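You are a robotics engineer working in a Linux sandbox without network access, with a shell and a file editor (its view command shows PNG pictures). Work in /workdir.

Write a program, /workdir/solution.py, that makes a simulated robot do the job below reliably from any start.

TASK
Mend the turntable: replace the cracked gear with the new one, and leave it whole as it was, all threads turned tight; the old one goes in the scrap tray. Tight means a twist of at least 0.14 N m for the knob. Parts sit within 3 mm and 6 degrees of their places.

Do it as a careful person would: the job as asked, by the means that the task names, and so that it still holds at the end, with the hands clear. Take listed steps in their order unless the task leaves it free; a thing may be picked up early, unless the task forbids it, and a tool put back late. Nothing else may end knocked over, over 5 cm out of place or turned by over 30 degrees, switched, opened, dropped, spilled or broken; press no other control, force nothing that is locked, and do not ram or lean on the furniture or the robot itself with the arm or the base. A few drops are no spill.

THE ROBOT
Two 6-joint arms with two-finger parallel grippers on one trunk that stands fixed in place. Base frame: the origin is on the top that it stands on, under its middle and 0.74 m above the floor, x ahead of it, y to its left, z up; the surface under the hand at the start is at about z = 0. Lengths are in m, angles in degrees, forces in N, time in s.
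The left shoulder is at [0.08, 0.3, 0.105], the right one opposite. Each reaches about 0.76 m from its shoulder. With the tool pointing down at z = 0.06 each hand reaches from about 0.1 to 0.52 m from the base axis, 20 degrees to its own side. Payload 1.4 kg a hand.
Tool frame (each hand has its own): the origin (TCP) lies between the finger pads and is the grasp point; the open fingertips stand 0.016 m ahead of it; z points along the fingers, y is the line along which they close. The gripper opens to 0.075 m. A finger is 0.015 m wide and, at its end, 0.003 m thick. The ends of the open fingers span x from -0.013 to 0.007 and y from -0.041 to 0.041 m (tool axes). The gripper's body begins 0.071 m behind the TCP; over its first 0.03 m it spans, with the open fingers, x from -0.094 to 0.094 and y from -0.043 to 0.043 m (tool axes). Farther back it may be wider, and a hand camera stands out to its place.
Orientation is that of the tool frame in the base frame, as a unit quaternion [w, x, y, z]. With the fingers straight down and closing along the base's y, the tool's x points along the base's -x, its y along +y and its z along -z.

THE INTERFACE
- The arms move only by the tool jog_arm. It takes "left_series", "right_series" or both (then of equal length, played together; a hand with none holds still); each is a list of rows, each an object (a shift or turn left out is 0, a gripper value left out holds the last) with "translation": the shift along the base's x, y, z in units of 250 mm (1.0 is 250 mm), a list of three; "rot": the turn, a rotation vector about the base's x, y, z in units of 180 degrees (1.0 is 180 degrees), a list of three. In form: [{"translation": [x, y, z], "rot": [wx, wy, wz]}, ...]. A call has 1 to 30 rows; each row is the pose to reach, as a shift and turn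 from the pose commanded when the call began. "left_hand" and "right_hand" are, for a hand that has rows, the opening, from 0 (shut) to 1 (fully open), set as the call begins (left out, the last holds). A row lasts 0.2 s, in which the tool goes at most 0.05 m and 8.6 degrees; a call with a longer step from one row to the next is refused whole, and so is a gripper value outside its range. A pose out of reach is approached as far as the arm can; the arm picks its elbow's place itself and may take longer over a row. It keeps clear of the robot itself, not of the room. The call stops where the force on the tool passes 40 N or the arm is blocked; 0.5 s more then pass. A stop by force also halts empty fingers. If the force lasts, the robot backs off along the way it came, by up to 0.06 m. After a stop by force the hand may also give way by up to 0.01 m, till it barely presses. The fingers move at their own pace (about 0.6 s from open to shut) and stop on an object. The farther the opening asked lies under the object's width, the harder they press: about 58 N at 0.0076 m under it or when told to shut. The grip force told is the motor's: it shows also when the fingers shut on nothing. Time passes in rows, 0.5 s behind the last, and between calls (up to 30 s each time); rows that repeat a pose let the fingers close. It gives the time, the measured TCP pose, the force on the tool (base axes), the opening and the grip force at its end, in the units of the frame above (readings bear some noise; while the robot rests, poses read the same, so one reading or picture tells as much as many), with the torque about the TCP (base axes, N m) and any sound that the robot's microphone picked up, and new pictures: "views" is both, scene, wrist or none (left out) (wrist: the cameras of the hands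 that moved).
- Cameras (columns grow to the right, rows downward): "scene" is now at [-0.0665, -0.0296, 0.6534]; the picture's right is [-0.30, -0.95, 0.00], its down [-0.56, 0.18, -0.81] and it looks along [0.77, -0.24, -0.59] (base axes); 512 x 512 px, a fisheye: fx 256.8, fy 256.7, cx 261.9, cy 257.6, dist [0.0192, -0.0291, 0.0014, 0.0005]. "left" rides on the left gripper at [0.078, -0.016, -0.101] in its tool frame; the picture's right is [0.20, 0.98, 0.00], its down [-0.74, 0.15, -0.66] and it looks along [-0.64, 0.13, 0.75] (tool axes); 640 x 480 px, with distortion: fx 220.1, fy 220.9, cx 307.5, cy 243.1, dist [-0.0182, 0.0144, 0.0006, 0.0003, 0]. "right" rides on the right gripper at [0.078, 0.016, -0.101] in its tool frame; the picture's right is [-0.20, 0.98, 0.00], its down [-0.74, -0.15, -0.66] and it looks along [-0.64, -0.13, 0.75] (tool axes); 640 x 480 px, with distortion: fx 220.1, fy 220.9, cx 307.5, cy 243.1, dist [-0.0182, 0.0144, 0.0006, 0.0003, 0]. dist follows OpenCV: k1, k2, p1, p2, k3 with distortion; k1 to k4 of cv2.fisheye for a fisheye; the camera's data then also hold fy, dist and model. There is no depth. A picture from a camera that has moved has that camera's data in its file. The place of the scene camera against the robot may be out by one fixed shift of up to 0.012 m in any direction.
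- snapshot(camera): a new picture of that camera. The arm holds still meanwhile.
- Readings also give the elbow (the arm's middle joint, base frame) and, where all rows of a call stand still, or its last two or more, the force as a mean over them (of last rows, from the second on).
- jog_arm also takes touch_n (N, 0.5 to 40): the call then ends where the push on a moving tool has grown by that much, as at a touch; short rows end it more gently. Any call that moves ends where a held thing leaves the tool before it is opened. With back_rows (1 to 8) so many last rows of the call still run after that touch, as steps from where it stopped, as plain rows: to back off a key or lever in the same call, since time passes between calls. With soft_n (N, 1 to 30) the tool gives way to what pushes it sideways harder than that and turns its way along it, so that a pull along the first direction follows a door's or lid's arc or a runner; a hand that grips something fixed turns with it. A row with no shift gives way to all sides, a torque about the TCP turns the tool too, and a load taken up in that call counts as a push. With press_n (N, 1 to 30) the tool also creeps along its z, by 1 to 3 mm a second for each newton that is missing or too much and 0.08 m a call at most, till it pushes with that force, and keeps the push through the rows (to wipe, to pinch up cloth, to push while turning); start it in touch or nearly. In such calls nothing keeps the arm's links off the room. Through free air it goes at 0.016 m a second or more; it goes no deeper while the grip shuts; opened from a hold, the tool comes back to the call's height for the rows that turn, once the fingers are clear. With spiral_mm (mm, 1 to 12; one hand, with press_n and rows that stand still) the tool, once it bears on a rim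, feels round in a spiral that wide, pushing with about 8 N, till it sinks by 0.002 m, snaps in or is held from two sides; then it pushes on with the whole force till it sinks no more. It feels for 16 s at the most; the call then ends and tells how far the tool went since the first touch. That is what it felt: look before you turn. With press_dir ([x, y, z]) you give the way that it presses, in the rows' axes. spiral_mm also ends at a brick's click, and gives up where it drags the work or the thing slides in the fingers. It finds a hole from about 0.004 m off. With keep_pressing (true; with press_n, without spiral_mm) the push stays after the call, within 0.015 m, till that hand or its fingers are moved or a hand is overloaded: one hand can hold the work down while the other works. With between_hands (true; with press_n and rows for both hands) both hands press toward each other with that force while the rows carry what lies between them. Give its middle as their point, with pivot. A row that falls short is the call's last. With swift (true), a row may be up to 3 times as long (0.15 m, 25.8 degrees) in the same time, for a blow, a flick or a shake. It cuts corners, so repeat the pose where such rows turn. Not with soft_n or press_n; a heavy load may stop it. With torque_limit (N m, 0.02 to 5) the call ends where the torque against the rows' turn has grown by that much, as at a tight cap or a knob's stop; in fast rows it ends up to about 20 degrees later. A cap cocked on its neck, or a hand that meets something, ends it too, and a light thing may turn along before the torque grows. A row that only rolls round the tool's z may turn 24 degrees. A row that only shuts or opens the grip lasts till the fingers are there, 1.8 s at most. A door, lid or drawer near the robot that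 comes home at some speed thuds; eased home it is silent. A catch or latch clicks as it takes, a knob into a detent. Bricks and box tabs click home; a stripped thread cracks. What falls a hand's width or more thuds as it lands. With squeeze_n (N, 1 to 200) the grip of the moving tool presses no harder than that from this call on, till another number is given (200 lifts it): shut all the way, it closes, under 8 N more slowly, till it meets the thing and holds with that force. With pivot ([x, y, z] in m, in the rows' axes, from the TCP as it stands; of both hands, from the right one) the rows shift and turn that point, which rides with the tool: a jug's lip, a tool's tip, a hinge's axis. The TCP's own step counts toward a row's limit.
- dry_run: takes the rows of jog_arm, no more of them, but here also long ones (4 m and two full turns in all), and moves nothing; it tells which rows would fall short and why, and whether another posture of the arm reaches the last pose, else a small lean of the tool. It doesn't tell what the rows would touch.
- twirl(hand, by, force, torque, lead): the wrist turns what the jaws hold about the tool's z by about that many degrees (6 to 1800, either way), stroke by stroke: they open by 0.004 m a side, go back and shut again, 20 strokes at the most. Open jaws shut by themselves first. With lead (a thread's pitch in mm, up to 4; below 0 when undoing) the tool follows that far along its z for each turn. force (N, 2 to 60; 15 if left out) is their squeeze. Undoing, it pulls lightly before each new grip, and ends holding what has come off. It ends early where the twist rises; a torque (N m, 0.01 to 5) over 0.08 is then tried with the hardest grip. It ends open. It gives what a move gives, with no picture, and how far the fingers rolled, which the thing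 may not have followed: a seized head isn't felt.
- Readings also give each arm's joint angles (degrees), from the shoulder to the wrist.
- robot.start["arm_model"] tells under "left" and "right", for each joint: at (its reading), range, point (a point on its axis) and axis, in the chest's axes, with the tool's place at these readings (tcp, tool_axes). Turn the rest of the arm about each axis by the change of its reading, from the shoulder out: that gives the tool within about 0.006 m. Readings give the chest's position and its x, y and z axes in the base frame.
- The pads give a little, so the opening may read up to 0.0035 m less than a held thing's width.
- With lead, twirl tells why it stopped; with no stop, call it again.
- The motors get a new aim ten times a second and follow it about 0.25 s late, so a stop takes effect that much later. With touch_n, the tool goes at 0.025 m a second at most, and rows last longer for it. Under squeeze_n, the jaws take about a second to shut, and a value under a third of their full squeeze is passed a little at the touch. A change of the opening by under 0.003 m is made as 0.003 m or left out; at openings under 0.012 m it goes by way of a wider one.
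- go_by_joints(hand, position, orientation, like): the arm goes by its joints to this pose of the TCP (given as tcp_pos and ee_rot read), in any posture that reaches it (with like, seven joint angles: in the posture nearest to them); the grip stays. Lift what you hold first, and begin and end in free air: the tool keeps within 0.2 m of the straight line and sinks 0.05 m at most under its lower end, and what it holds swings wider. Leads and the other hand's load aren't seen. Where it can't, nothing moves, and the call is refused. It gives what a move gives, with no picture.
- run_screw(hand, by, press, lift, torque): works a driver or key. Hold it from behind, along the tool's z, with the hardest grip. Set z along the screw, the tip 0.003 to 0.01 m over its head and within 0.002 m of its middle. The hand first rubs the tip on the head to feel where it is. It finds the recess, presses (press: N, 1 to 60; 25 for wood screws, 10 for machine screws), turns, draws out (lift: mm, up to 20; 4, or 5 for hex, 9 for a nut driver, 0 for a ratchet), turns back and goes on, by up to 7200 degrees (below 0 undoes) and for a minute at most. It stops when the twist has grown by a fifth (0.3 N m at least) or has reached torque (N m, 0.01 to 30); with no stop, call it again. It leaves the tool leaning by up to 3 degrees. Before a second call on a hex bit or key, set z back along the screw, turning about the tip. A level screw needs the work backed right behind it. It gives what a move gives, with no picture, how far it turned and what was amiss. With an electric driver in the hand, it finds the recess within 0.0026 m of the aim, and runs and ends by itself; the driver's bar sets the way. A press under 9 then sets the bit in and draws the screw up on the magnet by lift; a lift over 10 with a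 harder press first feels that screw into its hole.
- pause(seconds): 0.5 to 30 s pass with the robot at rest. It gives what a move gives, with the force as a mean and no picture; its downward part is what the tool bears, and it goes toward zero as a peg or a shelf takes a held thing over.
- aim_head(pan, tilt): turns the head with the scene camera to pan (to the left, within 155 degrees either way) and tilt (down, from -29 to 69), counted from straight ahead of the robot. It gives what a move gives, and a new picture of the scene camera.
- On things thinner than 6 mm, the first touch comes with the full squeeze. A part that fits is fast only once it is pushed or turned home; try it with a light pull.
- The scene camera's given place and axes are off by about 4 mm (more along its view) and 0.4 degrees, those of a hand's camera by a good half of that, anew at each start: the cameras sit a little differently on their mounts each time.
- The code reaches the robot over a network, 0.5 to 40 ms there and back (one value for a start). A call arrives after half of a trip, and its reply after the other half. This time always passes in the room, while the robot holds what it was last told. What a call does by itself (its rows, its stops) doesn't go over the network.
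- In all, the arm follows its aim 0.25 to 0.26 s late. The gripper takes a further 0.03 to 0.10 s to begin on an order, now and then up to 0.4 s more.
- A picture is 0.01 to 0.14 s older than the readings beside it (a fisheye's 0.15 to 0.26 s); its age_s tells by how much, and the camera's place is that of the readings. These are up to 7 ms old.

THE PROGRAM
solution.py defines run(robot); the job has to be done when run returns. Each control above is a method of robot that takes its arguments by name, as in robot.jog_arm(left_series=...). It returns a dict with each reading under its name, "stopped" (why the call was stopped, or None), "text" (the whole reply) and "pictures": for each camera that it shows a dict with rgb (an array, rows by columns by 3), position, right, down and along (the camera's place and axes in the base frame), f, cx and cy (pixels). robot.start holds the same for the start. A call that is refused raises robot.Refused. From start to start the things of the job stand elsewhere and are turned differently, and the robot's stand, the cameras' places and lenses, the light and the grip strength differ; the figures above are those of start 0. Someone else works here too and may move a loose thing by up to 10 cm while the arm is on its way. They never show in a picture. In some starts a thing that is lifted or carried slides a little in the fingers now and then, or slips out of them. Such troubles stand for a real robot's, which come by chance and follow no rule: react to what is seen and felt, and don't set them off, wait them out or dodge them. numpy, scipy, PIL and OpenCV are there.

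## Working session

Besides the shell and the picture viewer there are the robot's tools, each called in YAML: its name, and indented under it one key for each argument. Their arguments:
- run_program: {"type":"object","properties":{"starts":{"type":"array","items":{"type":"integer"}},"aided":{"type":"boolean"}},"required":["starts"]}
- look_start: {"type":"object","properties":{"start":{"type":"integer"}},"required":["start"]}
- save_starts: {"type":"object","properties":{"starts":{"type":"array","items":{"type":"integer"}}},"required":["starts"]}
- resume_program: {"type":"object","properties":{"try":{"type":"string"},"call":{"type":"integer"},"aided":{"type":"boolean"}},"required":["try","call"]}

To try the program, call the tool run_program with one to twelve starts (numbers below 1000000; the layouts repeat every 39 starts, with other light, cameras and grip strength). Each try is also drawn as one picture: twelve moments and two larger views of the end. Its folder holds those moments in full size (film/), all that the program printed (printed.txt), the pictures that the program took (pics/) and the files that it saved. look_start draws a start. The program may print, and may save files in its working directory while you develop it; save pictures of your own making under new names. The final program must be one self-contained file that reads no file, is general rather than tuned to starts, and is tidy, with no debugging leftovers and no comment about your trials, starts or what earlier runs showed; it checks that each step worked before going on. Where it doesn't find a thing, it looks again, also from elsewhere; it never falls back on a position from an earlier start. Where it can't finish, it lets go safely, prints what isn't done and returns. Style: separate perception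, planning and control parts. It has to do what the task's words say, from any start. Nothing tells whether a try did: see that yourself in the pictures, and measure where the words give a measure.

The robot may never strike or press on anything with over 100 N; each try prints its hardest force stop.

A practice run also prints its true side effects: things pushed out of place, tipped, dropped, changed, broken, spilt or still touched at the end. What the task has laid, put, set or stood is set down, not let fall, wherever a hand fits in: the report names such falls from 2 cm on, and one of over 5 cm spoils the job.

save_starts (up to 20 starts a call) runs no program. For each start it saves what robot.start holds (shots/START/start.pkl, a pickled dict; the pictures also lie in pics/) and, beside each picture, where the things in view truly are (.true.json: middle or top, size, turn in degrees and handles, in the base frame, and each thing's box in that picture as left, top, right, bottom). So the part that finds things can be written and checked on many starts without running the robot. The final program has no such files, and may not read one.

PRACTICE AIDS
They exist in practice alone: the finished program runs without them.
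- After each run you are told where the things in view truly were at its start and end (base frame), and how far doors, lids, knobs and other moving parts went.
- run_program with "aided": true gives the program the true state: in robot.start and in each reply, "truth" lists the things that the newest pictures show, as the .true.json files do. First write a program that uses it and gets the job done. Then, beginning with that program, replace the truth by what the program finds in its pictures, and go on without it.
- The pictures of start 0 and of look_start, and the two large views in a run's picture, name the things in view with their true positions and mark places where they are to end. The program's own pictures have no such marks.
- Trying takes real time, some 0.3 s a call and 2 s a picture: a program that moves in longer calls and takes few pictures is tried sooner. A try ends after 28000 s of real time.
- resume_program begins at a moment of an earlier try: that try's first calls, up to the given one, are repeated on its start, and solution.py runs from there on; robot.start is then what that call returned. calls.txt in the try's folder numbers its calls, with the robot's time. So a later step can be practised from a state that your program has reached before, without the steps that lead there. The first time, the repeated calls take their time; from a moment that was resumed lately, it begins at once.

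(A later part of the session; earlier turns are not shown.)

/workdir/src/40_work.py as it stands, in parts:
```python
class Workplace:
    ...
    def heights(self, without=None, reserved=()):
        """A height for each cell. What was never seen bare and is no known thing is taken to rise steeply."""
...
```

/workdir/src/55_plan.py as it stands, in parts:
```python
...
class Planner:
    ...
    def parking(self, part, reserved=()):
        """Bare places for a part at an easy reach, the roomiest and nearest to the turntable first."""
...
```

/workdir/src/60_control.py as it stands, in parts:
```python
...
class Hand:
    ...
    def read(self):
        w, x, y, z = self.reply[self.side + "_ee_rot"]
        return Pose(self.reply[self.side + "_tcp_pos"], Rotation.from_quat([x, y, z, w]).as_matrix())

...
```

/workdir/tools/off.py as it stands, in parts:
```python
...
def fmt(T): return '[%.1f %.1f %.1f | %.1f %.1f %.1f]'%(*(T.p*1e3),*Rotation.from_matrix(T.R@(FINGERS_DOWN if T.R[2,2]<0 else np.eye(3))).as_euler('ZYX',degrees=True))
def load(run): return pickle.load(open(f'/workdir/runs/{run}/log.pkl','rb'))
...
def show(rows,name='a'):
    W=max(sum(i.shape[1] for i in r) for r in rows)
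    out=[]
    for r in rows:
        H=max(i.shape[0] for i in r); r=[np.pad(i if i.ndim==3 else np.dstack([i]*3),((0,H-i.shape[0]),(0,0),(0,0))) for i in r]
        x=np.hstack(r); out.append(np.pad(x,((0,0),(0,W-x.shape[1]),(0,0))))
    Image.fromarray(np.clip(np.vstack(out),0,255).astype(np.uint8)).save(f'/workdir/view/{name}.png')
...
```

run_program:
  starts: [4,12,15,16,17,18,19,20,21,22,23,24]
  aided: true

```text
start 4: the program ran to its end; ended at 370 s after 511 calls; force stops 0; side effects: none; picture: runs/023_start4/film.png
truly, at the start (base frame, m): new gear middle [0.369, -0.099, 0.01], turned -174.0 degrees; marker platter middle [0.227, -0.1, 0.077], turned -90.0 degrees; knob middle [0.227, -0.1, 0.098], turned -90.0 degrees; scrap tray top [0.309, -0.319, 0.004], turned -71.0 degrees; scrap tray middle [0.309, -0.319, 0.014], turned -71.0 degrees; leaflet middle [0.537, -0.207, 0.133], turned -87.0 degrees; rubber pad middle [0.317, -0.535, 0.012], turned -75.0 degrees; gripper finger middle [0.327, -0.615, 0.043], turned -100.0 degrees; toothed rack middle [0.232, -0.576, 0.017], turned -85.0 degrees; pinion middle [0.167, -0.54, 0.009], turned 0.0 degrees; servo middle [0.165, -0.62, 0.025], turned -78.0 degrees
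truly, at the end (base frame, m): idler wheel middle [0.227, -0.136, 0.047], turned -90.0 degrees; new gear middle [0.369, -0.099, 0.01], turned -174.0 degrees; marker platter middle [0.179, -0.439, 0.011], turned 168.0 degrees; knob middle [0.17, 0.056, 0.011], turned -11.0 degrees; cracked gear middle [0.318, -0.324, 0.014], turned -146.0 degrees; scrap tray top [0.309, -0.319, 0.004], turned -71.0 degrees; scrap tray middle [0.309, -0.319, 0.014], turned -71.0 degrees; leaflet middle [0.537, -0.207, 0.133], turned -87.0 degrees; rubber pad middle [0.317, -0.535, 0.012], turned -75.0 degrees; toothed rack middle [0.232, -0.576, 0.017], turned -85.0 degrees; pinion middle [0.167, -0.54, 0.009], turned 0.0 degrees; gripper finger middle [0.327, -0.615, 0.043], turned -100.0 degrees; servo middle [0.165, -0.62, 0.025], turned -78.0 degrees
Trouble at 'fit the new gear': the new gear was not found at rest within reach.
Trouble at 'fit the new gear': the new gear was not found at rest within reach.
Trouble at 'fit the new gear': the new gear was not found at rest within reach.
Trouble at 'fit the new gear': the new gear was not found at rest within reach.
Trouble at 'fit the new gear': the new gear was not found at rest within reach.
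Trouble at 'fit the new gear': the new gear was not found at rest within reach.
Not done: fit the new gear, fit the platter, start the knob on its thread, turn the knob tight, check the turntable.

start 12: the program ran to its end; ended at 386 s after 285 calls; force stops 0; side effects: none; picture: runs/023_start12/film.png
truly, at the start (base frame, m): new gear middle [0.127, -0.187, 0.01], turned 117.0 degrees; marker platter middle [0.277, -0.1, 0.077], turned -90.0 degrees; knob middle [0.277, -0.1, 0.098], turned -90.0 degrees; scrap tray top [0.308, -0.297, 0.004], turned -98.0 degrees; scrap tray middle [0.308, -0.297, 0.014], turned -98.0 degrees; leaflet middle [0.54, -0.207, 0.133], turned -82.0 degrees; rubber pad middle [0.367, -0.535, 0.012], turned -75.0 degrees; toothed rack middle [0.282, -0.576, 0.017], turned -85.0 degrees; pinion middle [0.217, -0.54, 0.009], turned 0.0 degrees; gripper finger middle [0.377, -0.615, 0.043], turned -100.0 degrees; servo middle [0.215, -0.62, 0.025], turned -78.0 degrees
truly, at the end (base frame, m): idler wheel middle [0.277, -0.136, 0.047], turned -90.0 degrees; marker platter middle [0.277, -0.1, 0.077], turned -90.0 degrees; knob middle [0.277, -0.1, 0.098], turned 37.0 degrees; cracked gear middle [0.311, -0.298, 0.014], turned -131.0 degrees; scrap tray top [0.308, -0.297, 0.004], turned -98.0 degrees; scrap tray middle [0.308, -0.297, 0.014], turned -98.0 degrees; leaflet middle [0.54, -0.207, 0.133], turned -82.0 degrees; rubber pad middle [0.367, -0.535, 0.012], turned -75.0 degrees; pinion middle [0.217, -0.54, 0.009], turned 0.0 degrees; toothed rack middle [0.282, -0.576, 0.017], turned -85.0 degrees; gripper finger middle [0.377, -0.615, 0.043], turned -100.0 degrees; servo middle [0.215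, -0.62, 0.025], turned -78.0 degrees
The turntable is mended.

start 15: the program ran to its end; ended at 338 s after 1030 calls; force stops 0; side effects: turn platter is still touched; picture: runs/023_start15/film.png
truly, at the start (base frame, m): new gear middle [0.155, -0.115, 0.01], turned 45.0 degrees; marker platter middle [0.277, -0.1, 0.077], turned -90.0 degrees; knob middle [0.277, -0.1, 0.098], turned -90.0 degrees; scrap tray top [0.29, -0.312, 0.004], turned -60.0 degrees; scrap tray middle [0.29, -0.312, 0.014], turned -60.0 degrees; rubber pad middle [0.367, -0.535, 0.012], turned -75.0 degrees; leaflet middle [0.556, -0.051, 0.133], turned -87.0 degrees; toothed rack middle [0.282, -0.576, 0.017], turned -85.0 degrees; pinion middle [0.217, -0.54, 0.009], turned 0.0 degrees; gripper finger middle [0.377, -0.615, 0.043], turned -100.0 degrees; servo middle [0.215, -0.62, 0.025], turned -78.0 degrees
truly, at the end (base frame, m): idler wheel middle [0.277, -0.136, 0.047], turned -90.0 degrees; new gear middle [0.155, -0.115, 0.01], turned 45.0 degrees; marker platter middle [0.302, -0.302, 0.124], turned -134.0 degrees; knob middle [0.166, 0.057, 0.011], turned -4.0 degrees; cracked gear middle [0.277, -0.1, 0.056], turned -90.0 degrees; scrap tray top [0.29, -0.312, 0.004], turned -60.0 degrees; scrap tray middle [0.29, -0.312, 0.014], turned -60.0 degrees; rubber pad middle [0.367, -0.535, 0.012], turned -75.0 degrees; pinion middle [0.217, -0.54, 0.009], turned 0.0 degrees; toothed rack middle [0.282, -0.576, 0.017], turned -85.0 degrees; gripper finger middle [0.377, -0.615, 0.043], turned -100.0 degrees; servo middle [0.215, -0.62, 0.025], turned -78.0 degrees; leaflet middle [0.556, -0.051, 0.133], turned -87.0 degrees
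Trouble at 'put the platter aside': there is no room to set the platter down.
Trouble at 'put the platter aside': there is no room to set the platter down.
Trouble at 'put the platter aside': there is no room to set the platter down.
Trouble at 'put the platter aside': there is no room to set the platter down.
Trouble at 'put the platter aside': there is no room to set the platter down.
Trouble at 'put the platter aside': there is no room to set the platter down.
Trouble at 'put down what is held': there is no room to set the platter down.
Trouble at 'put down what is held': there is no room to set the platter down.
Trouble at 'put down what is held': there is no room to set the platter down.
Trouble at 'put down what is held': there is no room to set the platter down.
Trouble at 'put down what is held': there is no room to set the platter down.
Trouble at 'put down what is held': there is no room to set the platter down.
Not done: put the platter aside, grip the cracked gear, put the cracked gear in the scrap tray, fit the new gear, fit the platter, start the knob on its thread, turn the knob tight, check the turntable.

start 16: the program ran to its end; ended at 439 s after 299 calls; force stops 0; side effects: none; picture: runs/023_start16/film.png
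truly, at the start (base frame, m): new gear middle [0.313, -0.391, 0.01], turned 50.0 degrees; marker platter middle [0.267, -0.158, 0.077], turned -45.0 degrees; knob middle [0.267, -0.158, 0.098], turned -45.0 degrees; scrap tray top [0.457, -0.339, 0.004], turned 153.0 degrees; scrap tray middle [0.457, -0.339, 0.014], turned 153.0 degrees; pinion middle [0.535, -0.511, 0.009], turned 45.0 degrees; rubber pad middle [0.638, -0.402, 0.012], turned -30.0 degrees; leaflet middle [0.583, -0.027, 0.133], turned -40.0 degrees; servo middle [0.591, -0.569, 0.025], turned -33.0 degrees; gripper finger middle [0.701, -0.451, 0.043], turned -55.0 degrees
truly, at the end (base frame, m): marker platter middle [0.267, -0.157, 0.077], turned -44.0 degrees; knob middle [0.267, -0.158, 0.098], turned -50.0 degrees; cracked gear middle [0.458, -0.335, 0.014], turned -100.0 degrees; scrap tray top [0.457, -0.339, 0.004], turned 153.0 degrees; scrap tray middle [0.457, -0.339, 0.014], turned 153.0 degrees; leaflet middle [0.583, -0.027, 0.133], turned -40.0 degrees; rubber pad middle [0.638, -0.402, 0.012], turned -30.0 degrees; servo middle [0.591, -0.569, 0.025], turned -33.0 degrees
The turntable is mended.

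start 17: the program ran to its end; ended at 383 s after 271 calls; force stops 0; side effects: none; picture: runs/023_start17/film.png
truly, at the start (base frame, m): new gear middle [0.163, -0.2, 0.01], turned 88.0 degrees; marker platter middle [0.277, -0.15, 0.077], turned -90.0 degrees; knob middle [0.277, -0.15, 0.098], turned -90.0 degrees; scrap tray top [0.315, -0.393, 0.004], turned -127.0 degrees; scrap tray middle [0.315, -0.393, 0.014], turned -127.0 degrees; leaflet middle [0.547, -0.056, 0.133], turned -83.0 degrees; rubber pad middle [0.367, -0.585, 0.012], turned -75.0 degrees; toothed rack middle [0.282, -0.626, 0.017], turned -85.0 degrees; pinion middle [0.217, -0.59, 0.009], turned 0.0 degrees; gripper finger middle [0.377, -0.665, 0.043], turned -100.0 degrees; servo middle [0.215, -0.67, 0.025], turned -78.0 degrees
truly, at the end (base frame, m): marker platter middle [0.277, -0.15, 0.077], turned -90.0 degrees; knob middle [0.277, -0.15, 0.098], turned 63.0 degrees; cracked gear middle [0.315, -0.395, 0.014], turned -142.0 degrees; scrap tray top [0.315, -0.393, 0.004], turned -127.0 degrees; scrap tray middle [0.315, -0.393, 0.014], turned -127.0 degrees; rubber pad middle [0.367, -0.585, 0.012], turned -75.0 degrees; pinion middle [0.217, -0.59, 0.009], turned 0.0 degrees; toothed rack middle [0.282, -0.626, 0.017], turned -85.0 degrees; leaflet middle [0.547, -0.056, 0.133], turned -83.0 degrees; gripper finger middle [0.377, -0.665, 0.043], turned -100.0 degrees; servo middle [0.215, -0.67, 0.025], turned -78.0 degrees
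The turntable is mended.

start 18: the program ran to its end; ended at 423 s after 342 calls; force stops 0; side effects: none; picture: runs/023_start18/film.png
truly, at the start (base frame, m): new gear middle [0.088, -0.141, 0.01], turned -91.0 degrees; marker platter middle [0.227, -0.1, 0.077], turned -90.0 degrees; knob middle [0.227, -0.1, 0.098], turned -90.0 degrees; scrap tray top [0.282, -0.262, 0.004], turned 24.0 degrees; leaflet middle [0.553, -0.227, 0.133], turned -87.0 degrees; scrap tray middle [0.282, -0.262, 0.014], turned 24.0 degrees; rubber pad middle [0.317, -0.535, 0.012], turned -75.0 degrees; gripper finger middle [0.327, -0.615, 0.043], turned -100.0 degrees; toothed rack middle [0.232, -0.576, 0.017], turned -85.0 degrees; pinion middle [0.167, -0.54, 0.009], turned 0.0 degrees; servo middle [0.165, -0.62, 0.025], turned -78.0 degrees
truly, at the end (base frame, m): idler wheel middle [0.227, -0.136, 0.047], turned -90.0 degrees; marker platter middle [0.227, -0.1, 0.077], turned -90.0 degrees; knob middle [0.227, -0.1, 0.098], turned 60.0 degrees; cracked gear middle [0.28, -0.268, 0.014], turned -135.0 degrees; scrap tray top [0.282, -0.262, 0.004], turned 24.0 degrees; scrap tray middle [0.282, -0.262, 0.014], turned 24.0 degrees; leaflet middle [0.553, -0.227, 0.133], turned -87.0 degrees; rubber pad middle [0.317, -0.535, 0.012], turned -75.0 degrees; toothed rack middle [0.232, -0.576, 0.017], turned -85.0 degrees; pinion middle [0.167, -0.54, 0.009], turned 0.0 degrees; gripper finger middle [0.327, -0.615, 0.043], turned -100.0 degrees; servo middle [0.165, -0.62, 0.025], turned -78.0 degrees
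Trouble at 'put the platter aside': the arm was stopped on its way.
The turntable is mended.

start 19: the program ran to its end; ended at 402 s after 371 calls; force stops 0; side effects: none; picture: runs/023_start19/film.png
truly, at the start (base frame, m): new gear middle [0.215, -0.222, 0.01], turned -149.0 degrees; marker platter middle [0.277, -0.1, 0.077], turned -90.0 degrees; knob middle [0.277, -0.1, 0.098], turned -90.0 degrees; scrap tray top [0.369, -0.283, 0.004], turned -88.0 degrees; scrap tray middle [0.369, -0.283, 0.014], turned -88.0 degrees; rubber pad middle [0.367, -0.535, 0.012], turned -75.0 degrees; toothed rack middle [0.282, -0.576, 0.017], turned -85.0 degrees; leaflet middle [0.562, -0.015, 0.133], turned -97.0 degrees; pinion middle [0.217, -0.54, 0.009], turned 0.0 degrees; gripper finger middle [0.377, -0.615, 0.043], turned -100.0 degrees; servo middle [0.215, -0.62, 0.025], turned -78.0 degrees
truly, at the end (base frame, m): idler wheel middle [0.277, -0.136, 0.047], turned -90.0 degrees; marker platter middle [0.277, -0.1, 0.077], turned -90.0 degrees; knob middle [0.285, -0.095, 0.1], turned 2.0 degrees; cracked gear middle [0.369, -0.285, 0.014], turned -128.0 degrees; scrap tray top [0.369, -0.283, 0.004], turned -88.0 degrees; scrap tray middle [0.369, -0.283, 0.014], turned -88.0 degrees; rubber pad middle [0.367, -0.535, 0.012], turned -75.0 degrees; pinion middle [0.217, -0.54, 0.009], turned 0.0 degrees; toothed rack middle [0.282, -0.576, 0.017], turned -85.0 degrees; leaflet middle [0.562, -0.015, 0.133], turned -97.0 degrees; gripper finger middle [0.377, -0.615, 0.043], turned -100.0 degrees; servo middle [0.215, -0.62, 0.025], turned -78.0 degrees
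Trouble at 'turn the knob tight': the fingers missed the knob.
Trouble at 'turn the knob tight': the knob was not found at rest within reach.
Trouble at 'turn the knob tight': the knob was not found at rest within reach.
Trouble at 'turn the knob tight': the knob was not found at rest within reach.
Trouble at 'turn the knob tight': the knob was not found at rest within reach.
Trouble at 'turn the knob tight': the knob was not found at rest within reach.
Not done: turn the knob tight, check the turntable.

start 20: the program ran to its end; ended at 390 s after 270 calls; force stops 0; side effects: none; picture: runs/023_start20/film.png
truly, at the start (base frame, m): new gear middle [0.358, -0.44, 0.01], turned -140.0 degrees; marker platter middle [0.267, -0.158, 0.077], turned -45.0 degrees; knob middle [0.267, -0.158, 0.098], turned -45.0 degrees; scrap tray top [0.43, -0.263, 0.004], turned -55.0 degrees; scrap tray middle [0.43, -0.263, 0.014], turned -55.0 degrees; leaflet middle [0.475, -0.018, 0.133], turned -46.0 degrees; pinion middle [0.535, -0.511, 0.009], turned 45.0 degrees; rubber pad middle [0.638, -0.402, 0.012], turned -30.0 degrees; gripper finger middle [0.701, -0.451, 0.043], turned -55.0 degrees
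truly, at the end (base frame, m): marker platter middle [0.266, -0.158, 0.077], turned -45.0 degrees; knob middle [0.267, -0.158, 0.098], turned 104.0 degrees; cracked gear middle [0.437, -0.268, 0.014], turned -76.0 degrees; scrap tray top [0.43, -0.263, 0.004], turned -55.0 degrees; scrap tray middle [0.43, -0.263, 0.014], turned -55.0 degrees; leaflet middle [0.475, -0.018, 0.133], turned -46.0 degrees; rubber pad middle [0.638, -0.402, 0.012], turned -30.0 degrees; servo middle [0.591, -0.569, 0.025], turned -33.0 degrees
The turntable is mended.

start 21: the program ran to its end; ended at 426 s after 358 calls; force stops 0; side effects: none; picture: runs/023_start21/film.png
truly, at the start (base frame, m): new gear middle [0.27, -0.319, 0.01], turned 36.0 degrees; marker platter middle [0.277, -0.1, 0.077], turned -90.0 degrees; knob middle [0.277, -0.1, 0.098], turned -90.0 degrees; scrap tray top [0.432, -0.293, 0.004], turned -75.0 degrees; scrap tray middle [0.432, -0.293, 0.014], turned -75.0 degrees; rubber pad middle [0.367, -0.535, 0.012], turned -75.0 degrees; toothed rack middle [0.282, -0.576, 0.017], turned -85.0 degrees; leaflet middle [0.559, 0.019, 0.133], turned -78.0 degrees; pinion middle [0.217, -0.54, 0.009], turned 0.0 degrees; gripper finger middle [0.377, -0.615, 0.043], turned -100.0 degrees; servo middle [0.215, -0.62, 0.025], turned -78.0 degrees
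truly, at the end (base frame, m): idler wheel middle [0.277, -0.136, 0.047], turned -90.0 degrees; marker platter middle [0.277, -0.1, 0.077], turned -90.0 degrees; knob middle [0.277, -0.1, 0.098], turned 176.0 degrees; cracked gear middle [0.433, -0.292, 0.014], turned -119.0 degrees; scrap tray top [0.432, -0.293, 0.004], turned -75.0 degrees; scrap tray middle [0.432, -0.293, 0.014], turned -75.0 degrees; rubber pad middle [0.367, -0.535, 0.012], turned -75.0 degrees; pinion middle [0.217, -0.54, 0.009], turned 0.0 degrees; toothed rack middle [0.282, -0.576, 0.017], turned -85.0 degrees; leaflet middle [0.559, 0.019, 0.133], turned -78.0 degrees; gripper finger middle [0.377, -0.615, 0.043], turned -100.0 degrees; servo middle [0.215, -0.62, 0.025], turned -78.0 degrees
Trouble at 'unscrew the knob': the knob slipped out of the fingers.
The turntable is mended.

start 22: the program ran to its end; ended at 394 s after 275 calls; force stops 0; side effects: none; picture: runs/023_start22/film.png
truly, at the start (base frame, m): new gear middle [0.272, -0.373, 0.01], turned -149.0 degrees; marker platter middle [0.267, -0.158, 0.077], turned -45.0 degrees; knob middle [0.267, -0.158, 0.098], turned -45.0 degrees; scrap tray top [0.422, -0.285, 0.004], turned -78.0 degrees; scrap tray middle [0.422, -0.285, 0.014], turned -78.0 degrees; pinion middle [0.535, -0.511, 0.009], turned 45.0 degrees; rubber pad middle [0.638, -0.402, 0.012], turned -30.0 degrees; leaflet middle [0.535, -0.01, 0.133], turned -51.0 degrees; servo middle [0.591, -0.569, 0.025], turned -33.0 degrees
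truly, at the end (base frame, m): marker platter middle [0.267, -0.158, 0.077], turned -45.0 degrees; knob middle [0.267, -0.158, 0.098], turned 112.0 degrees; cracked gear middle [0.419, -0.286, 0.014], turned -91.0 degrees; scrap tray top [0.422, -0.285, 0.004], turned -78.0 degrees; scrap tray middle [0.422, -0.285, 0.014], turned -78.0 degrees; leaflet middle [0.535, -0.01, 0.133], turned -51.0 degrees; rubber pad middle [0.638, -0.402, 0.012], turned -30.0 degrees; servo middle [0.591, -0.569, 0.025], turned -33.0 degrees
The turntable is mended.

start 23: the program ran to its end; ended at 385 s after 276 calls; force stops 0; side effects: none; picture: runs/023_start23/film.png
truly, at the start (base frame, m): new gear middle [0.16, -0.189, 0.01], turned -113.0 degrees; marker platter middle [0.277, -0.1, 0.077], turned -90.0 degrees; knob middle [0.277, -0.1, 0.098], turned -90.0 degrees; scrap tray top [0.243, -0.378, 0.004], turned 86.0 degrees; scrap tray middle [0.243, -0.378, 0.014], turned 86.0 degrees; rubber pad middle [0.367, -0.535, 0.012], turned -75.0 degrees; toothed rack middle [0.282, -0.576, 0.017], turned -85.0 degrees; leaflet middle [0.545, -0.004, 0.133], turned -88.0 degrees; pinion middle [0.217, -0.54, 0.009], turned 0.0 degrees; gripper finger middle [0.377, -0.615, 0.043], turned -100.0 degrees; servo middle [0.215, -0.62, 0.025], turned -78.0 degrees
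truly, at the end (base frame, m): idler wheel middle [0.277, -0.136, 0.047], turned -90.0 degrees; marker platter middle [0.277, -0.1, 0.077], turned -90.0 degrees; knob middle [0.277, -0.1, 0.098], turned 37.0 degrees; cracked gear middle [0.24, -0.383, 0.014], turned -154.0 degrees; scrap tray top [0.243, -0.378, 0.004], turned 86.0 degrees; scrap tray middle [0.243, -0.378, 0.014], turned 86.0 degrees; rubber pad middle [0.367, -0.535, 0.012], turned -75.0 degrees; pinion middle [0.217, -0.54, 0.009], turned 0.0 degrees; toothed rack middle [0.282, -0.576, 0.017], turned -85.0 degrees; leaflet middle [0.545, -0.004, 0.133], turned -88.0 degrees; gripper finger middle [0.377, -0.615, 0.043], turned -100.0 degrees; servo middle [0.215, -0.62, 0.025], turned -78.0 degrees
The turntable is mended.

start 24: the program ran to its end; ended at 401 s after 332 calls; force stops 0; side effects: none; picture: runs/023_start24/film.png
truly, at the start (base frame, m): new gear middle [0.268, -0.218, 0.011], turned -3.0 degrees; marker platter middle [0.277, -0.1, 0.077], turned -90.0 degrees; knob middle [0.277, -0.1, 0.098], turned -90.0 degrees; scrap tray top [0.345, -0.377, 0.004], turned 169.0 degrees; scrap tray middle [0.345, -0.377, 0.014], turned 169.0 degrees; rubber pad middle [0.367, -0.535, 0.012], turned -75.0 degrees; toothed rack middle [0.282, -0.576, 0.017], turned -85.0 degrees; pinion middle [0.217, -0.54, 0.009], turned 0.0 degrees; leaflet middle [0.559, 0.008, 0.133], turned -74.0 degrees; gripper finger middle [0.377, -0.615, 0.043], turned -100.0 degrees; servo middle [0.215, -0.62, 0.025], turned -78.0 degrees
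truly, at the end (base frame, m): idler wheel middle [0.277, -0.136, 0.047], turned -90.0 degrees; marker platter middle [0.277, -0.1, 0.077], turned -90.0 degrees; knob middle [0.277, -0.1, 0.098], turned -138.0 degrees; cracked gear middle [0.344, -0.377, 0.014], turned -149.0 degrees; scrap tray top [0.345, -0.377, 0.004], turned 169.0 degrees; scrap tray middle [0.345, -0.377, 0.014], turned 169.0 degrees; rubber pad middle [0.367, -0.535, 0.012], turned -75.0 degrees; pinion middle [0.217, -0.54, 0.009], turned 0.0 degrees; toothed rack middle [0.282, -0.576, 0.017], turned -85.0 degrees; leaflet middle [0.559, 0.008, 0.133], turned -74.0 degrees; gripper finger middle [0.377, -0.615, 0.043], turned -100.0 degrees; servo middle [0.215, -0.62, 0.025], turned -78.0 degrees
The turntable is mended.
```

```bash
cd /workdir && awk '/>> STEP fit the new gear/{c++} c==1' runs/023_start4/dev.txt | cut -c1-210 | head -40; grep -B2 -m1 'STEP fit the new' runs/023_start4/dev.txt | cut -c1-400
```

```text
>> STEP fit the new gear 214 218s
>> CHECKPOINT 214 6
  #215 218.7s series=1 hand=0.507 [318.0 -324.4 69.2 | -5.1 -2.7 -1.3] F [1.1, -1.1, -3.2] Mz -0.02 w 37.7 0.1
  #216 dry_run right hand would fall short: row 7, 8, 9 (row 7: the arm would meet the robot's body; short by 0.018 m and 7.0 degrees; no clear posture reaches the last pose from here)
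  #217 dry_run right hand would fall short: row 7, 8, 9 (row 7: the arm would meet the robot's body; short by 0.011 m and 3.0 degrees; no clear posture reaches the last pose from here)
  #218 dry_run right hand would fall short: row 6, 7, 8, 9 (row 6: the arm would meet the robot's body; short by 0.016 m and 5.0 degrees; no clear posture reaches the last pose from here)
  #219 dry_run right hand would fall short: row 6, 7, 8, 9 (row 6: the arm would meet the robot's body; short by 0.026 m and 10.0 degrees; no clear posture reaches the last pose from here)
  #220 dry_run right hand would fall short: row 6, 7, 8, 9 (row 6: the arm would meet the robot's body; short by 0.009 m and 4.0 degrees; no clear posture reaches the last pose from here)
  #221 dry_run right hand would fall short: row 7, 8, 9 (row 7: the arm would meet the robot's body; short by 0.005 m and 1.0 degrees; no clear posture reaches the last pose from here)
  #222 dry_run right hand would fall short: row 7, 8, 9 (row 7: the arm would meet the robot's body; short by 0.029 m and 14.0 degrees; no clear posture reaches the last pose from here)
  #223 dry_run right hand would fall short: row 7, 8, 9 (row 7: the arm would meet the robot's body; short by 0.026 m and 16.0 degrees; no clear posture reaches the last pose from here)
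  #224 dry_run right hand would fall short: row 7, 8, 9 (row 7: the arm would meet the robot's body; short by 0.009 m and 2.0 degrees; no clear posture reaches the last pose from here)
  #225 dry_run right hand would fall short: row 7, 8, 9 (row 7: the arm would meet the robot's body; short by 0.013 m and 2.0 degrees; no clear posture reaches the last pose from here)
  #226 dry_run right hand would fall short: row 7, 8, 9 (row 7: the arm would meet the robot's body; short by 0.02 m and 1.0 degrees; no clear posture reaches the last pose from here)
  #227 dry_run right hand would fall short: row 7, 8, 9 (row 7: the arm would meet the robot's body; short by 0.026 m and 16.0 degrees; no clear posture reaches the last pose from here)
  #230 dry_run right hand would fall short: row 7, 8, 9 (row 7: the arm would meet the robot's body; short by 0.016 m and 6.0 degrees; no clear posture reaches the last pose from here)
  #231 dry_run right hand would fall short: row 6, 7, 8, 9 (row 6: the arm would meet the robot's body; short by 0.024 m and 8.0 degrees; no clear posture reaches the last pose from here)
  #232 dry_run right hand would fall short: row 7, 8, 9 (row 7: the arm would meet the robot's body; short by 0.013 m and 4.0 degrees; no clear posture reaches the last pose from here)
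  #233 dry_run right hand would fall short: row 6, 7, 8, 9 (row 6: the arm would meet the robot's body; short by 0.022 m and 9.0 degrees; no clear posture reaches the last pose from here)
  #234 dry_run right hand would fall short: row 6, 7, 8, 9 (row 6: the arm would meet the robot's body; short by 0.031 m and 11.0 degrees; no clear posture reaches the last pose from here)
  #235 dry_run right hand would fall short: row 7, 8, 9 (row 7: the arm would meet the robot's body; short by 0.01 m and 3.0 degrees; no clear posture reaches the last pose from here)
  #236 dry_run right hand would fall short: row 7, 8, 9 (row 7: the arm would meet the robot's body; short by 0.032 m and 17.0 degrees; no clear posture reaches the last pose from here)
  #237 dry_run right hand would fall short: row 7, 8, 9 (row 7: the arm would meet the robot's body; short by 0.032 m and 19.0 degrees; no clear posture reaches the last pose from here)
  #238 dry_run right hand would fall short: row 7, 8, 9 (row 7: the arm would meet the robot's body; short by 0.03 m and 20.0 degrees; no clear posture reaches the last pose from here)
  #239 dry_run right hand would fall short: row 7, 8, 9 (row 7: the arm would meet the robot's body; short by 0.021 m and 2.0 degrees; no clear posture reaches the last pose from here)
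  #240 dry_run right hand would fall short: row 7, 8, 9 (row 7: the arm would meet the robot's body; short by 0.013 m and 3.0 degrees; no clear posture reaches the last pose from here)
  #241 dry_run right hand would fall short: row 7, 8, 9 (row 7: the arm would meet the robot's body; short by 0.017 m and 3.0 degrees; no clear posture reaches the last pose from here)
  #242 dry_run every row is in reach
  #243 225.5s series=4 [309.2 -302.5 138.6 | -0.4 -2.0 -1.3] F [-0.3, 0.3, -3.6] Mz 0.05 w 37.7 0.1
  #246 dry_run every row is in reach
  #247 227.8s series=7 [262.0 -445.5 139.2 | -35.1 -1.8 -1.2] F [-2.4, 2.3, -2.4] Mz 0.02 w 37.7 0.1
  #250 dry_run every row is in reach
  #251 231.2s series=12 [264.3 -156.8 140.8 | 34.1 -1.9 -0.8] F [-2.3, -1.5, -0.7] Mz 0.02 w 37.7 0.0
  #254 dry_run every row is in reach
  #255 233.5s series=7 [146.7 -64.8 141.4 | 68.6 -1.8 -0.7] F [1.9, 5.6, 2.5] Mz -0.06 w 37.7 0.1
  #258 dry_run every row is in reach
  #259 238.9s series=22 [141.5 -534.1 140.0 | -70.0 -1.6 -1.3] F [1.1, -5.1, 2.7] Mz 0.08 w 37.7 0.0
>> SETBACK 261 the new gear was not found at rest within reach
  #262 240.0s series=1 hand=0.716 [141.1 -534.3 139.8 | -70.1 -1.6 -1.3] F [1.5, -4.6, 1.7] Mz 0.05 w 53.6 0.0
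  #263 241.0s series=2 [141.7 -534.7 148.8 | -70.0 -1.8 -1.2] F [-0.8, 2.3, -2.8] Mz 0.04 w 53.6 0.0
> measure cracked gear True [309.9 -322.0 -0.2 | -49.6 -0.4 0.8] ([0.318, -0.324, 0.014], -146.0, 0)
> knob [159.7 56.5 3.3 | 73.8 -0.2 0.2] platt [169.2 -436.4 -0.8 | -102.4 -0.2 -0.7] crack [309.9 -322.0 -0.2 | -49.6 -0.4 0.8] new g [49.8 -227.9 0.0 | 0.0 0.0 0.0] tray [302.8 -317.9 0.0 | 110.0 0.0 0.0] housing [219.3 -99.4 0.0 | 0.0 0.0 0.0]
>> STEP fit the new gear 214 218s
```

```bash
cd /workdir && awk '/>> STEP put the platter aside/{c++} c==1' runs/023_start15/dev.txt | cut -c1-260 | head -32; echo; grep -B8 -m1 SETBACK runs/023_start18/dev.txt | cut -c1-300; echo; grep -B7 -A14 -m1 SETBACK runs/023_start21/dev.txt | cut -c1-260
```

```text
>> STEP put the platter aside 113 153s
>> CHECKPOINT 113 3
  #114 153.6s series=1 hand=0.747 [163.8 66.8 64.8 | 76.0 -1.0 -0.0] F [1.2, 1.1, -3.2] Mz 0.0 w 56.0 0.0
  #115 dry_run every row is in reach
  #116 156.3s series=9 [278.6 -94.3 131.3 | 45.2 -1.4 -0.1] F [3.7, 4.4, 1.1] Mz 0.02 w 56.0 0.1
> measure platter True [271.3 -99.4 66.4 | -0.6 0.0 0.0] ([0.277, -0.1, 0.077], -90.0, 0)
  #118 157.4s series=3 [274.0 -97.8 108.6 | 45.3 -0.4 -0.2] F [4.8, 3.7, 1.5] Mz 0.0 w 56.0 0.1
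> measure platter True [271.2 -98.9 66.6 | -0.5 -0.1 0.1] ([0.277, -0.1, 0.077], -90.0, 0)
  #120 159.2s series=6 [277.2 -95.9 92.7 | 45.2 -1.4 -0.1] F [1.0, 0.9, 1.3] Mz 0.01 w 56.0 0.1
  #121 160.7s series=1 hand=0.0 [277.2 -95.7 91.9 | 45.2 -1.4 -0.1] F [-2.3, -2.7, -0.4] Mz 0.0 w 38.8 51.8
  #122 162.7s series=7 [278.9 -93.1 130.8 | 45.4 -1.8 -0.2] F [-1.6, -1.5, -4.0] Mz 0.04 w 38.8 52.0
> grip platter True [0.9 0.2 25.4 | 44.1 0.1 -0.0] at [273.1 -96.3 104.8 | -0.5 -0.4 0.4] ([0.28, -0.097, 0.115], -90.0, 1)
  #125 dry_run right hand would fall short: row 4, 5, 6, 7, 8, 9 (row 4: joint 4 at its end (1 is at the shoulder); short by 0.04 m and 6.0 degrees; another posture of the arm reaches the last pose)
  #126 dry_run right hand would fall short: row 4, 5, 6, 7, 8 (row 4: joint 4 at its end (1 is at the shoulder); short by 0.041 m and 7.0 degrees; another posture of the arm reaches the last pose)
  #127 dry_run right hand would fall short: row 4, 5, 6, 7, 8, 9 (row 4: joint 4 at its end (1 is at the shoulder); short by 0.046 m and 7.0 degrees; another posture of the arm reaches the last pose)
  #128 dry_run right hand would fall short: row 4, 5, 6, 7, 8, 9 (row 4: joint 4 at its end (1 is at the shoulder); short by 0.039 m and 7.0 degrees; another posture of the arm reaches the last pose)
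  #129 dry_run right hand would fall short: row 4, 5, 6, 7, 8, 9 (row 4: joint 4 at its end (1 is at the shoulder); short by 0.046 m and 6.0 degrees; another posture of the arm reaches the last pose)
  #130 dry_run right hand would fall short: row 4, 5, 6, 7, 8, 9 (row 4: joint 4 at its end (1 is at the shoulder); short by 0.038 m and 4.0 degrees; another posture of the arm reaches the last pose)
  #131 dry_run right hand would fall short: row 4, 5, 6, 7, 8, 9 (row 4: joint 4 at its end (1 is at the shoulder); short by 0.046 m and 10.0 degrees; another posture of the arm reaches the last pose)
  #132 dry_run right hand would fall short: row 4, 5, 6, 7, 8, 9, 10, 11 (row 4: joint 4 at its end (1 is at the shoulder); short by 0.037 m and 8.0 degrees; another posture of the arm reaches the last pose)
  #133 dry_run right hand would fall short: row 4, 5, 6, 7, 8, 9 (row 4: joint 4 at its end (1 is at the shoulder); short by 0.037 m and 3.0 degrees; another posture of the arm reaches the last pose)
  #134 dry_run right hand would fall short: row 4, 5, 6, 7, 8, 9, 10, 11 (row 4: joint 4 at its end (1 is at the shoulder); short by 0.037 m and 9.0 degrees; another posture of the arm reaches the last pose)
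  #135 dry_run right hand would fall short: row 4, 5, 6, 7, 8, 9 (row 4: joint 4 at its end (1 is at the shoulder); short by 0.037 m and 3.0 degrees; another posture of the arm reaches the last pose)
  #136 dry_run right hand would fall short: row 4, 5, 6, 7, 8, 9, 10, 11 (row 4: joint 4 at its end (1 is at the shoulder); short by 0.037 m and 9.0 degrees; another posture of the arm reaches the last pose)
  #137 dry_run right hand would fall short: row 4, 5, 6, 7, 8, 9, 10 (row 4: joint 4 at its end (1 is at the shoulder); short by 0.045 m and 7.0 degrees; another posture of the arm reaches the last pose)
  #138 dry_run right hand would fall short: row 4, 5, 6, 7, 8, 9, 10 (row 4: joint 4 at its end (1 is at the shoulder); short by 0.045 m and 8.0 degrees; another posture of the arm reaches the last pose)
  #139 dry_run right hand would fall short: row 4, 5, 6, 7, 8, 9, 10 (row 4: joint 4 at its end (1 is at the shoulder); short by 0.036 m and 5.0 degrees; another posture of the arm reaches the last pose)
  #140 dry_run right hand would fall short: row 4, 5, 6, 7, 8, 9, 10 (row 4: joint 4 at its end (1 is at the shoulder); short by 0.045 m and 8.0 degrees; another posture of the arm reaches the last pose)
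  #141 dry_run right hand would fall short: row 4, 5, 6, 7, 8, 9, 10 (row 4: joint 4 at its end (1 is at the shoulder); short by 0.036 m and 4.0 degrees; another posture of the arm reaches the last pose)
  #142 dry_run right hand would fall short: row 4, 5, 6, 7, 8, 9, 10 (row 4: joint 4 at its end (1 is at the shoulder); short by 0.034 m and 7.0 degrees; another posture of the arm reaches the last pose)
  #143 dry_run right hand would fall short: row 4, 5, 6, 7, 8, 9, 10 (row 4: joint 4 at its end (1 is at the shoulder); short by 0.045 m and 5.0 degrees; another posture of the arm reaches the last pose)
  #144 dry_run right hand would fall short: row 4, 5, 6, 7, 8, 9, 10, 11, 12 (row 4: joint 4 at its end (1 is at the shoulder); short by 0.036 m and 8.0 degrees; another posture of the arm reaches the last pose)

  #179 dry_run right hand would fall short: row 4, 5, 6, 7, 8, 9, 10 (row 4: joint 4 at its end (1 is at the shoulder); short by 0.017 m and 2.0 degrees; another posture of the arm reaches the last pose)
  #180 dry_run right hand would fall short: row 4, 5, 6, 7, 8, 9, 10, 11 (row 4: joint 4 at its end (1 is at the shoulder); short by 0.018 m and 4.0 degrees; another posture of the arm reaches the last pose)
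  #181 dry_run right hand would fall short: row 4, 5, 6, 7, 8, 9, 10 (row 4: joint 4 at its end (1 is at the shoulder); short by 0.016 m and 1.0 degrees; another posture of the arm reaches the last pose)
  #182 dry_run right hand would fall short: row 4, 5, 6, 7, 8, 9, 10, 11 (row 4: joint 4 at its end (1 is at the shoulder); short by 0.018 m and 4.0 degrees; another posture of the arm reaches the last pose)
  #183 dry_run right hand would fall short: row 4, 5, 6, 7, 8, 9, 10 (row 4: joint 4 at its end (1 is at the shoulder); short by 0.014 m and 1.0 degrees; another posture of the arm reaches the last pose)
  #184 dry_run right hand would fall short: row 4, 5, 6, 7, 8, 9, 10, 11 (row 4: joint 4 at its end (1 is at the shoulder); short by 0.018 m and 4.0 degrees; another posture of the arm reaches the last pose)
  #185 dry_run every row is in reach
  #186 182.4s series=30 [275.9 -384.4 192.7 | -23.3 -4.5 1.4] F [-0.2, 1.2, -3.3] Mz 0.04 w 37.6 57.4 right hand out of reach, approached as far as the arm can: row 19 (row 19: joint 4 at its end (1 is at the shoulder); short by 0.008 m and 2.0 degrees)
>> SETBACK 186 the arm was stopped on its way

  #101 144.3s series=10 swift=True [275.0 -81.2 126.7 | 136.2 -0.6 -4.0] F [1.1, 5.1, 3.7] Mz -0.08 w 28.2 53.3
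  #102 145.2s series=2 [274.9 -80.8 128.7 | 137.1 -0.6 -4.0] F [-0.7, 0.3, -3.1] Mz -0.02 w 28.2 53.4
  #103 146.2s series=2 [274.3 -81.0 126.5 | 137.1 -0.6 -4.0] F [2.9, 3.9, 5.5] Mz -0.07 w 28.2 52.9
  #104 147.1s series=1 hand=0.6 [274.4 -80.9 124.9 | 137.2 -0.6 -4.1] F [3.2, 3.6, 1.6] Mz -0.03 w 45.1 0.1
  #105 149.7s series=10 swift=True [273.9 -89.1 125.1 | -41.3 -1.0 4.8] F [4.0, 3.1, 2.8] Mz 0.05 w 45.1 0.2
  #106 150.6s series=1 hand=0.0 [274.0 -88.9 125.0 | -41.8 -1.0 4.9] F [0.4, 1.1, 1.1] Mz 0.04 w 28.2 53.0
  #107 153.7s series=10 swift=True [272.9 -60.4 127.1 | 138.4 -4.9 -7.4] F [-1.8, 0.4, -0.7] Mz 0.0 w 0.0 38.0 stopped in row 10: the held thing left the tool; the commanded pose is now the measured one
>> SETBACK 107 the knob slipped out of the fingers
  #108 154.8s series=1 hand=0.6 [281.4 -46.3 130.7 | 139.2 -5.8 -11.2] F [-1.9, 0.8, 0.2] Mz -0.06 w 45.1 0.1
  #109 156.0s series=3 [279.9 -48.3 156.8 | 139.1 -6.0 -11.0] F [-2.5, -2.5, -2.8] Mz 0.03 w 45.4 0.0
>> STEP unscrew the knob 109 156s
>> CHECKPOINT 109 1
  #110 156.8s series=1 hand=0.6 [279.6 -48.7 156.7 | 139.1 -5.9 -10.9] F [-2.5, -2.3, -3.0] Mz 0.06 w 45.4 0.0
  #111 dry_run every row is in reach
  #112 163.0s series=25 [273.2 -93.2 164.9 | -40.9 -1.6 4.9] F [1.0, 1.5, -0.7] Mz 0.08 w 45.4 0.1
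> measure knob True [260.6 -97.2 95.0 | 0.0 0.0 0.0] ([0.277, -0.1, 0.104], 11.0, 0)
  #114 164.2s series=3 [270.5 -91.8 141.6 | -41.3 -1.4 4.7] F [0.6, -0.7, 1.2] Mz 0.03 w 45.4 0.1
> measure knob True [258.8 -95.1 95.0 | 0.0 0.0 0.0] ([0.277, -0.1, 0.104], 11.0, 0)
  #116 166.0s series=6 [274.3 -87.0 125.6 | -41.4 -1.4 5.0] F [-0.3, -0.5, 2.1] Mz 0.02 w 45.4 0.0
  #117 167.8s series=6 [273.6 -85.8 126.2 | -41.3 -0.9 4.8] F [-0.1, -0.6, 2.2] Mz 0.01 w 45.4 0.1
  #118 169.5s series=6 [272.4 -86.1 124.1 | -41.2 -0.9 4.5] F [3.1, 1.2, 2.2] Mz 0.03 w 45.4 0.0
  #119 170.4s series=1 hand=0.0 [271.6 -86.1 124.1 | -41.2 -1.0 4.5] F [6.1, 0.6, 4.2] Mz 0.03 w 28.2 53.1
```

```bash
cd /workdir && awk '/>> STEP start the knob/{c++} c==1' runs/023_start19/dev.txt | cut -c1-220 | head -44
```

```text
>> STEP start the knob on its thread 203 258s
>> CHECKPOINT 203 8
  #204 258.6s series=1 hand=0.6 [274.9 -109.6 127.0 | 74.7 2.0 2.8] F [-0.5, -1.5, -2.7] Mz 0.06 w 44.9 0.1
  #205 dry_run every row is in reach
  #206 261.0s series=7 [125.1 -115.9 65.1 | 64.8 3.5 2.1] F [1.7, 4.3, 0.9] Mz 0.08 w 44.9 0.1
> measure knob True [135.4 -108.0 0.9 | 68.2 -0.1 -0.1] ([0.125, -0.101, 0.011], 6.0, 0)
  #208 262.2s series=3 [122.5 -115.1 40.2 | 64.4 2.9 2.1] F [-0.8, -3.4, -0.7] Mz 0.06 w 44.9 0.0
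> measure knob True [135.7 -107.9 0.9 | 68.2 -0.1 -0.1] ([0.125, -0.101, 0.011], 6.0, 0)
  #210 263.9s series=6 [123.7 -111.3 23.2 | 64.2 2.8 2.2] F [0.2, -0.4, 2.1] Mz 0.01 w 44.9 0.0
  #211 265.6s series=6 [122.8 -112.8 24.6 | 64.4 2.9 2.1] F [0.8, -0.8, 2.4] Mz 0.06 w 44.9 0.1
  #212 266.6s series=1 hand=0.0 [123.0 -113.2 24.3 | 64.2 2.8 2.2] F [1.2, 1.1, 2.7] Mz 0.05 w 28.1 55.8
  #213 268.6s series=7 [124.0 -111.5 65.1 | 64.2 2.6 2.2] F [0.7, -0.5, -3.8] Mz 0.04 w 28.1 56.4
  #214 271.4s series=11 [273.7 -112.5 133.2 | 124.9 -1.7 3.1] F [-1.8, 0.1, -0.7] Mz 0.0 w 28.1 56.2
> grip knob True [0.5 -0.1 23.4 | -0.0 -0.1 0.1] at [287.4 -109.2 113.8 | 128.9 -0.1 -0.1] ([0.273, -0.098, 0.123], 67.0, 1)
  #216 273.1s series=6 [273.9 -112.8 119.2 | 126.0 -1.8 3.5] F [-0.1, -0.1, 2.0] Mz -0.04 w 28.1 56.2
  #217 274.4s series=4 touch_n=8 [273.2 -113.4 115.6 | 126.0 -1.7 3.5] F [-2.4, -1.5, 0.0] Mz 0.0 w 28.1 56.2 stopped in row 4: TOUCH; aim on line
  #218 277.1s series=11 swift=True [276.5 -107.3 118.2 | -52.9 3.1 -3.0] F [2.7, 3.0, 5.6] Mz 0.06 w 28.1 56.3
  #219 278.0s series=2 [277.8 -106.0 120.2 | -53.8 3.1 -2.8] F [-1.0, 0.5, -2.8] Mz 0.02 w 28.1 56.0
  #220 279.0s series=2 [277.9 -106.3 118.3 | -53.9 3.1 -2.7] F [3.6, 2.4, 4.7] Mz 0.06 w 28.1 55.8
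> knob [288.3 -109.1 94.0 | 0.0 0.0 0.0] platt [287.3 -109.2 67.0 | -1.3 -0.1 -0.1] crack [378.8 -295.3 1.4 | -32.4 0.4 0.2] new g [286.6 -109.8 49.2 | 61.1 -0.0 -0.8] tray [377.9 -293.9 0.0 | 90.0 0.0 0.0] housing [288.
>> STEP turn the knob tight 220 279s
>> CHECKPOINT 220 9
  #221 279.9s series=1 hand=0.6 [278.3 -106.3 117.1 | -54.0 3.1 -2.6] F [4.1, 3.5, 2.0] Mz 0.09 w 45.2 0.1
  #222 282.4s series=10 swift=True [276.8 -112.8 112.3 | 124.6 -1.1 2.9] F [4.6, 4.3, 1.4] Mz -0.02 w 45.2 0.1
  #223 283.9s series=1 hand=0.0 [283.3 -107.9 114.8 | 126.0 -1.2 0.7] F [-0.7, -0.2, 4.3] Mz -0.04 w 21.7 55.3
>> SETBACK 223 the fingers missed the knob
  #224 284.9s series=1 hand=0.6 [276.2 -112.1 113.2 | 125.9 -1.6 2.7] F [-3.1, -3.6, -1.7] Mz 0.0 w 44.7 0.1
  #225 286.1s series=3 [276.1 -110.7 137.2 | 126.2 -1.6 2.6] F [-2.8, -1.9, -3.0] Mz -0.04 w 44.7 0.1
>> STEP turn the knob tight 225 286s
>> CHECKPOINT 225 9
  #226 286.8s series=1 hand=0.6 [275.4 -110.8 137.3 | 126.3 -1.6 2.7] F [-0.1, -1.7, -2.0] Mz 0.01 w 44.7 0.0
  #227 dry_run every row is in reach
  #228 288.3s series=3 [276.1 -113.2 151.1 | 140.3 -2.4 2.7] F [-0.8, 1.0, -3.2] Mz -0.05 w 44.7 0.1
> measure knob True [300.5 -107.2 94.0 | 0.0 0.0 0.0] ([0.285, -0.095, 0.1], 2.0, 54)
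  #230 dry_run every row is in reach
  #231 292.6s series=16 [281.6 -107.3 156.1 | 36.1 -11.8 3.7] F [1.1, 1.9, 0.6] Mz 0.03 w 44.7 0.0
> measure knob False [300.5 -107.2 94.0 | 0.0 0.0 0.0] ([0.285, -0.095, 0.1], 2.0, 54)
  #235 dry_run every row is in reach
  #236 295.1s series=8 [292.6 -291.5 141.4 | -4.2 2.1 2.1] F [3.6, -0.5, -0.2] Mz -0.04 w 44.7 0.1
  #239 dry_run every row is in reach
  #240 297.3s series=6 [254.7 -425.5 139.9 | -38.7 2.5 2.0] F [-3.1, 1.8, -1.5] Mz 0.0 w 44.7 0.0
  #243 dry_run every row is in reach
  #244 300.4s series=11 [244.6 -160.2 139.4 | 31.4 2.9 2.5] F [-2.7, -2.7, -2.8] Mz 0.04 w 44.7 0.0
  #247 dry_run every row is in reach
```

```bash
cd /workdir && cat >> tools/off.py <<'EOF'
def state(run,n):
    class U(pickle.Unpickler):
        def persistent_load(s,n): return None if n=='robot' else globals()[n]
    return U(open(f'/workdir/runs/{run}/state_{n}.pkl','rb')).load()[0]
def states(run): return sorted(int(f.split('_')[-1][:-4]) for f in glob.glob(f'/workdir/runs/{run}/state_*.pkl'))
def chart(job,marks=(),without=None,k=2):
    w=job.work; h=w.heights(without); im=cv2.applyColorMap(np.uint8(np.clip(h/0.2,0,1)**0.7*255),cv2.COLORMAP_TURBO)[...,::-1].copy()
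    for p in list(marks)+[w.foot]:
        i,j=np.round((p[:2]-w.foot[:2]+w.HALF)/w.STEP).astype(int); cv2.circle(im,(int(j),int(i)),2,(255,255,255),-1)
    c=len(im)//2; im=im[c-30:c+135,c-100:c+120][::-1,::-1]
    return cv2.resize(im,None,fx=k,fy=k,interpolation=cv2.INTER_NEAREST)
def scenes(L): return [i for i,l in enumerate(L) if 'scene' in (l[2].get('pictures') or {})]
EOF
python3 - <<'EOF'
exec(open('/workdir/tools/off.py').read())
rows=[[],[]]
for run in ('023_start15','023_start18','023_start4'):
    s=states(run); print(run,s[:6]); job=state(run,s[3]); w=job.work
    pk=job.planner.parking(w.platter); print(np.round(pk,3)[:,:2].tolist(), fmt(w.new_gear.pose))
    rows[0].append(chart(job,pk,w.platter))
    L=load(run); sc=scenes(L); rows[1].append(L[sc[2]][2]['pictures']['scene']['rgb'][40:440,36:476])
show(rows)
EOF
```

```text
023_start15 [19, 101, 113, 197, 273, 349]
[[0.072, -0.536], [0.072, -0.576], [0.104, -0.508], [0.08, -0.616], [0.104, -0.652], [0.16, -0.46]] [148.0 -114.0 0.0 | 0.0 0.0 0.0]
023_start18 [19, 101, 113, 187, 199, 207]
[[0.064, -0.544], [0.068, -0.584], [0.092, -0.512], [0.072, -0.624], [0.068, -0.664], [0.124, -0.48]] [76.1 -146.0 0.0 | 0.0 0.0 0.0]
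023_start4 [19, 101, 113, 194, 202, 214]
[[0.064, -0.66], [0.064, -0.616], [0.104, -0.66], [0.064, -0.5], [0.172, -0.436], [0.064, -0.572]] [49.8 -227.9 0.0 | 0.0 0.0 0.0]
```

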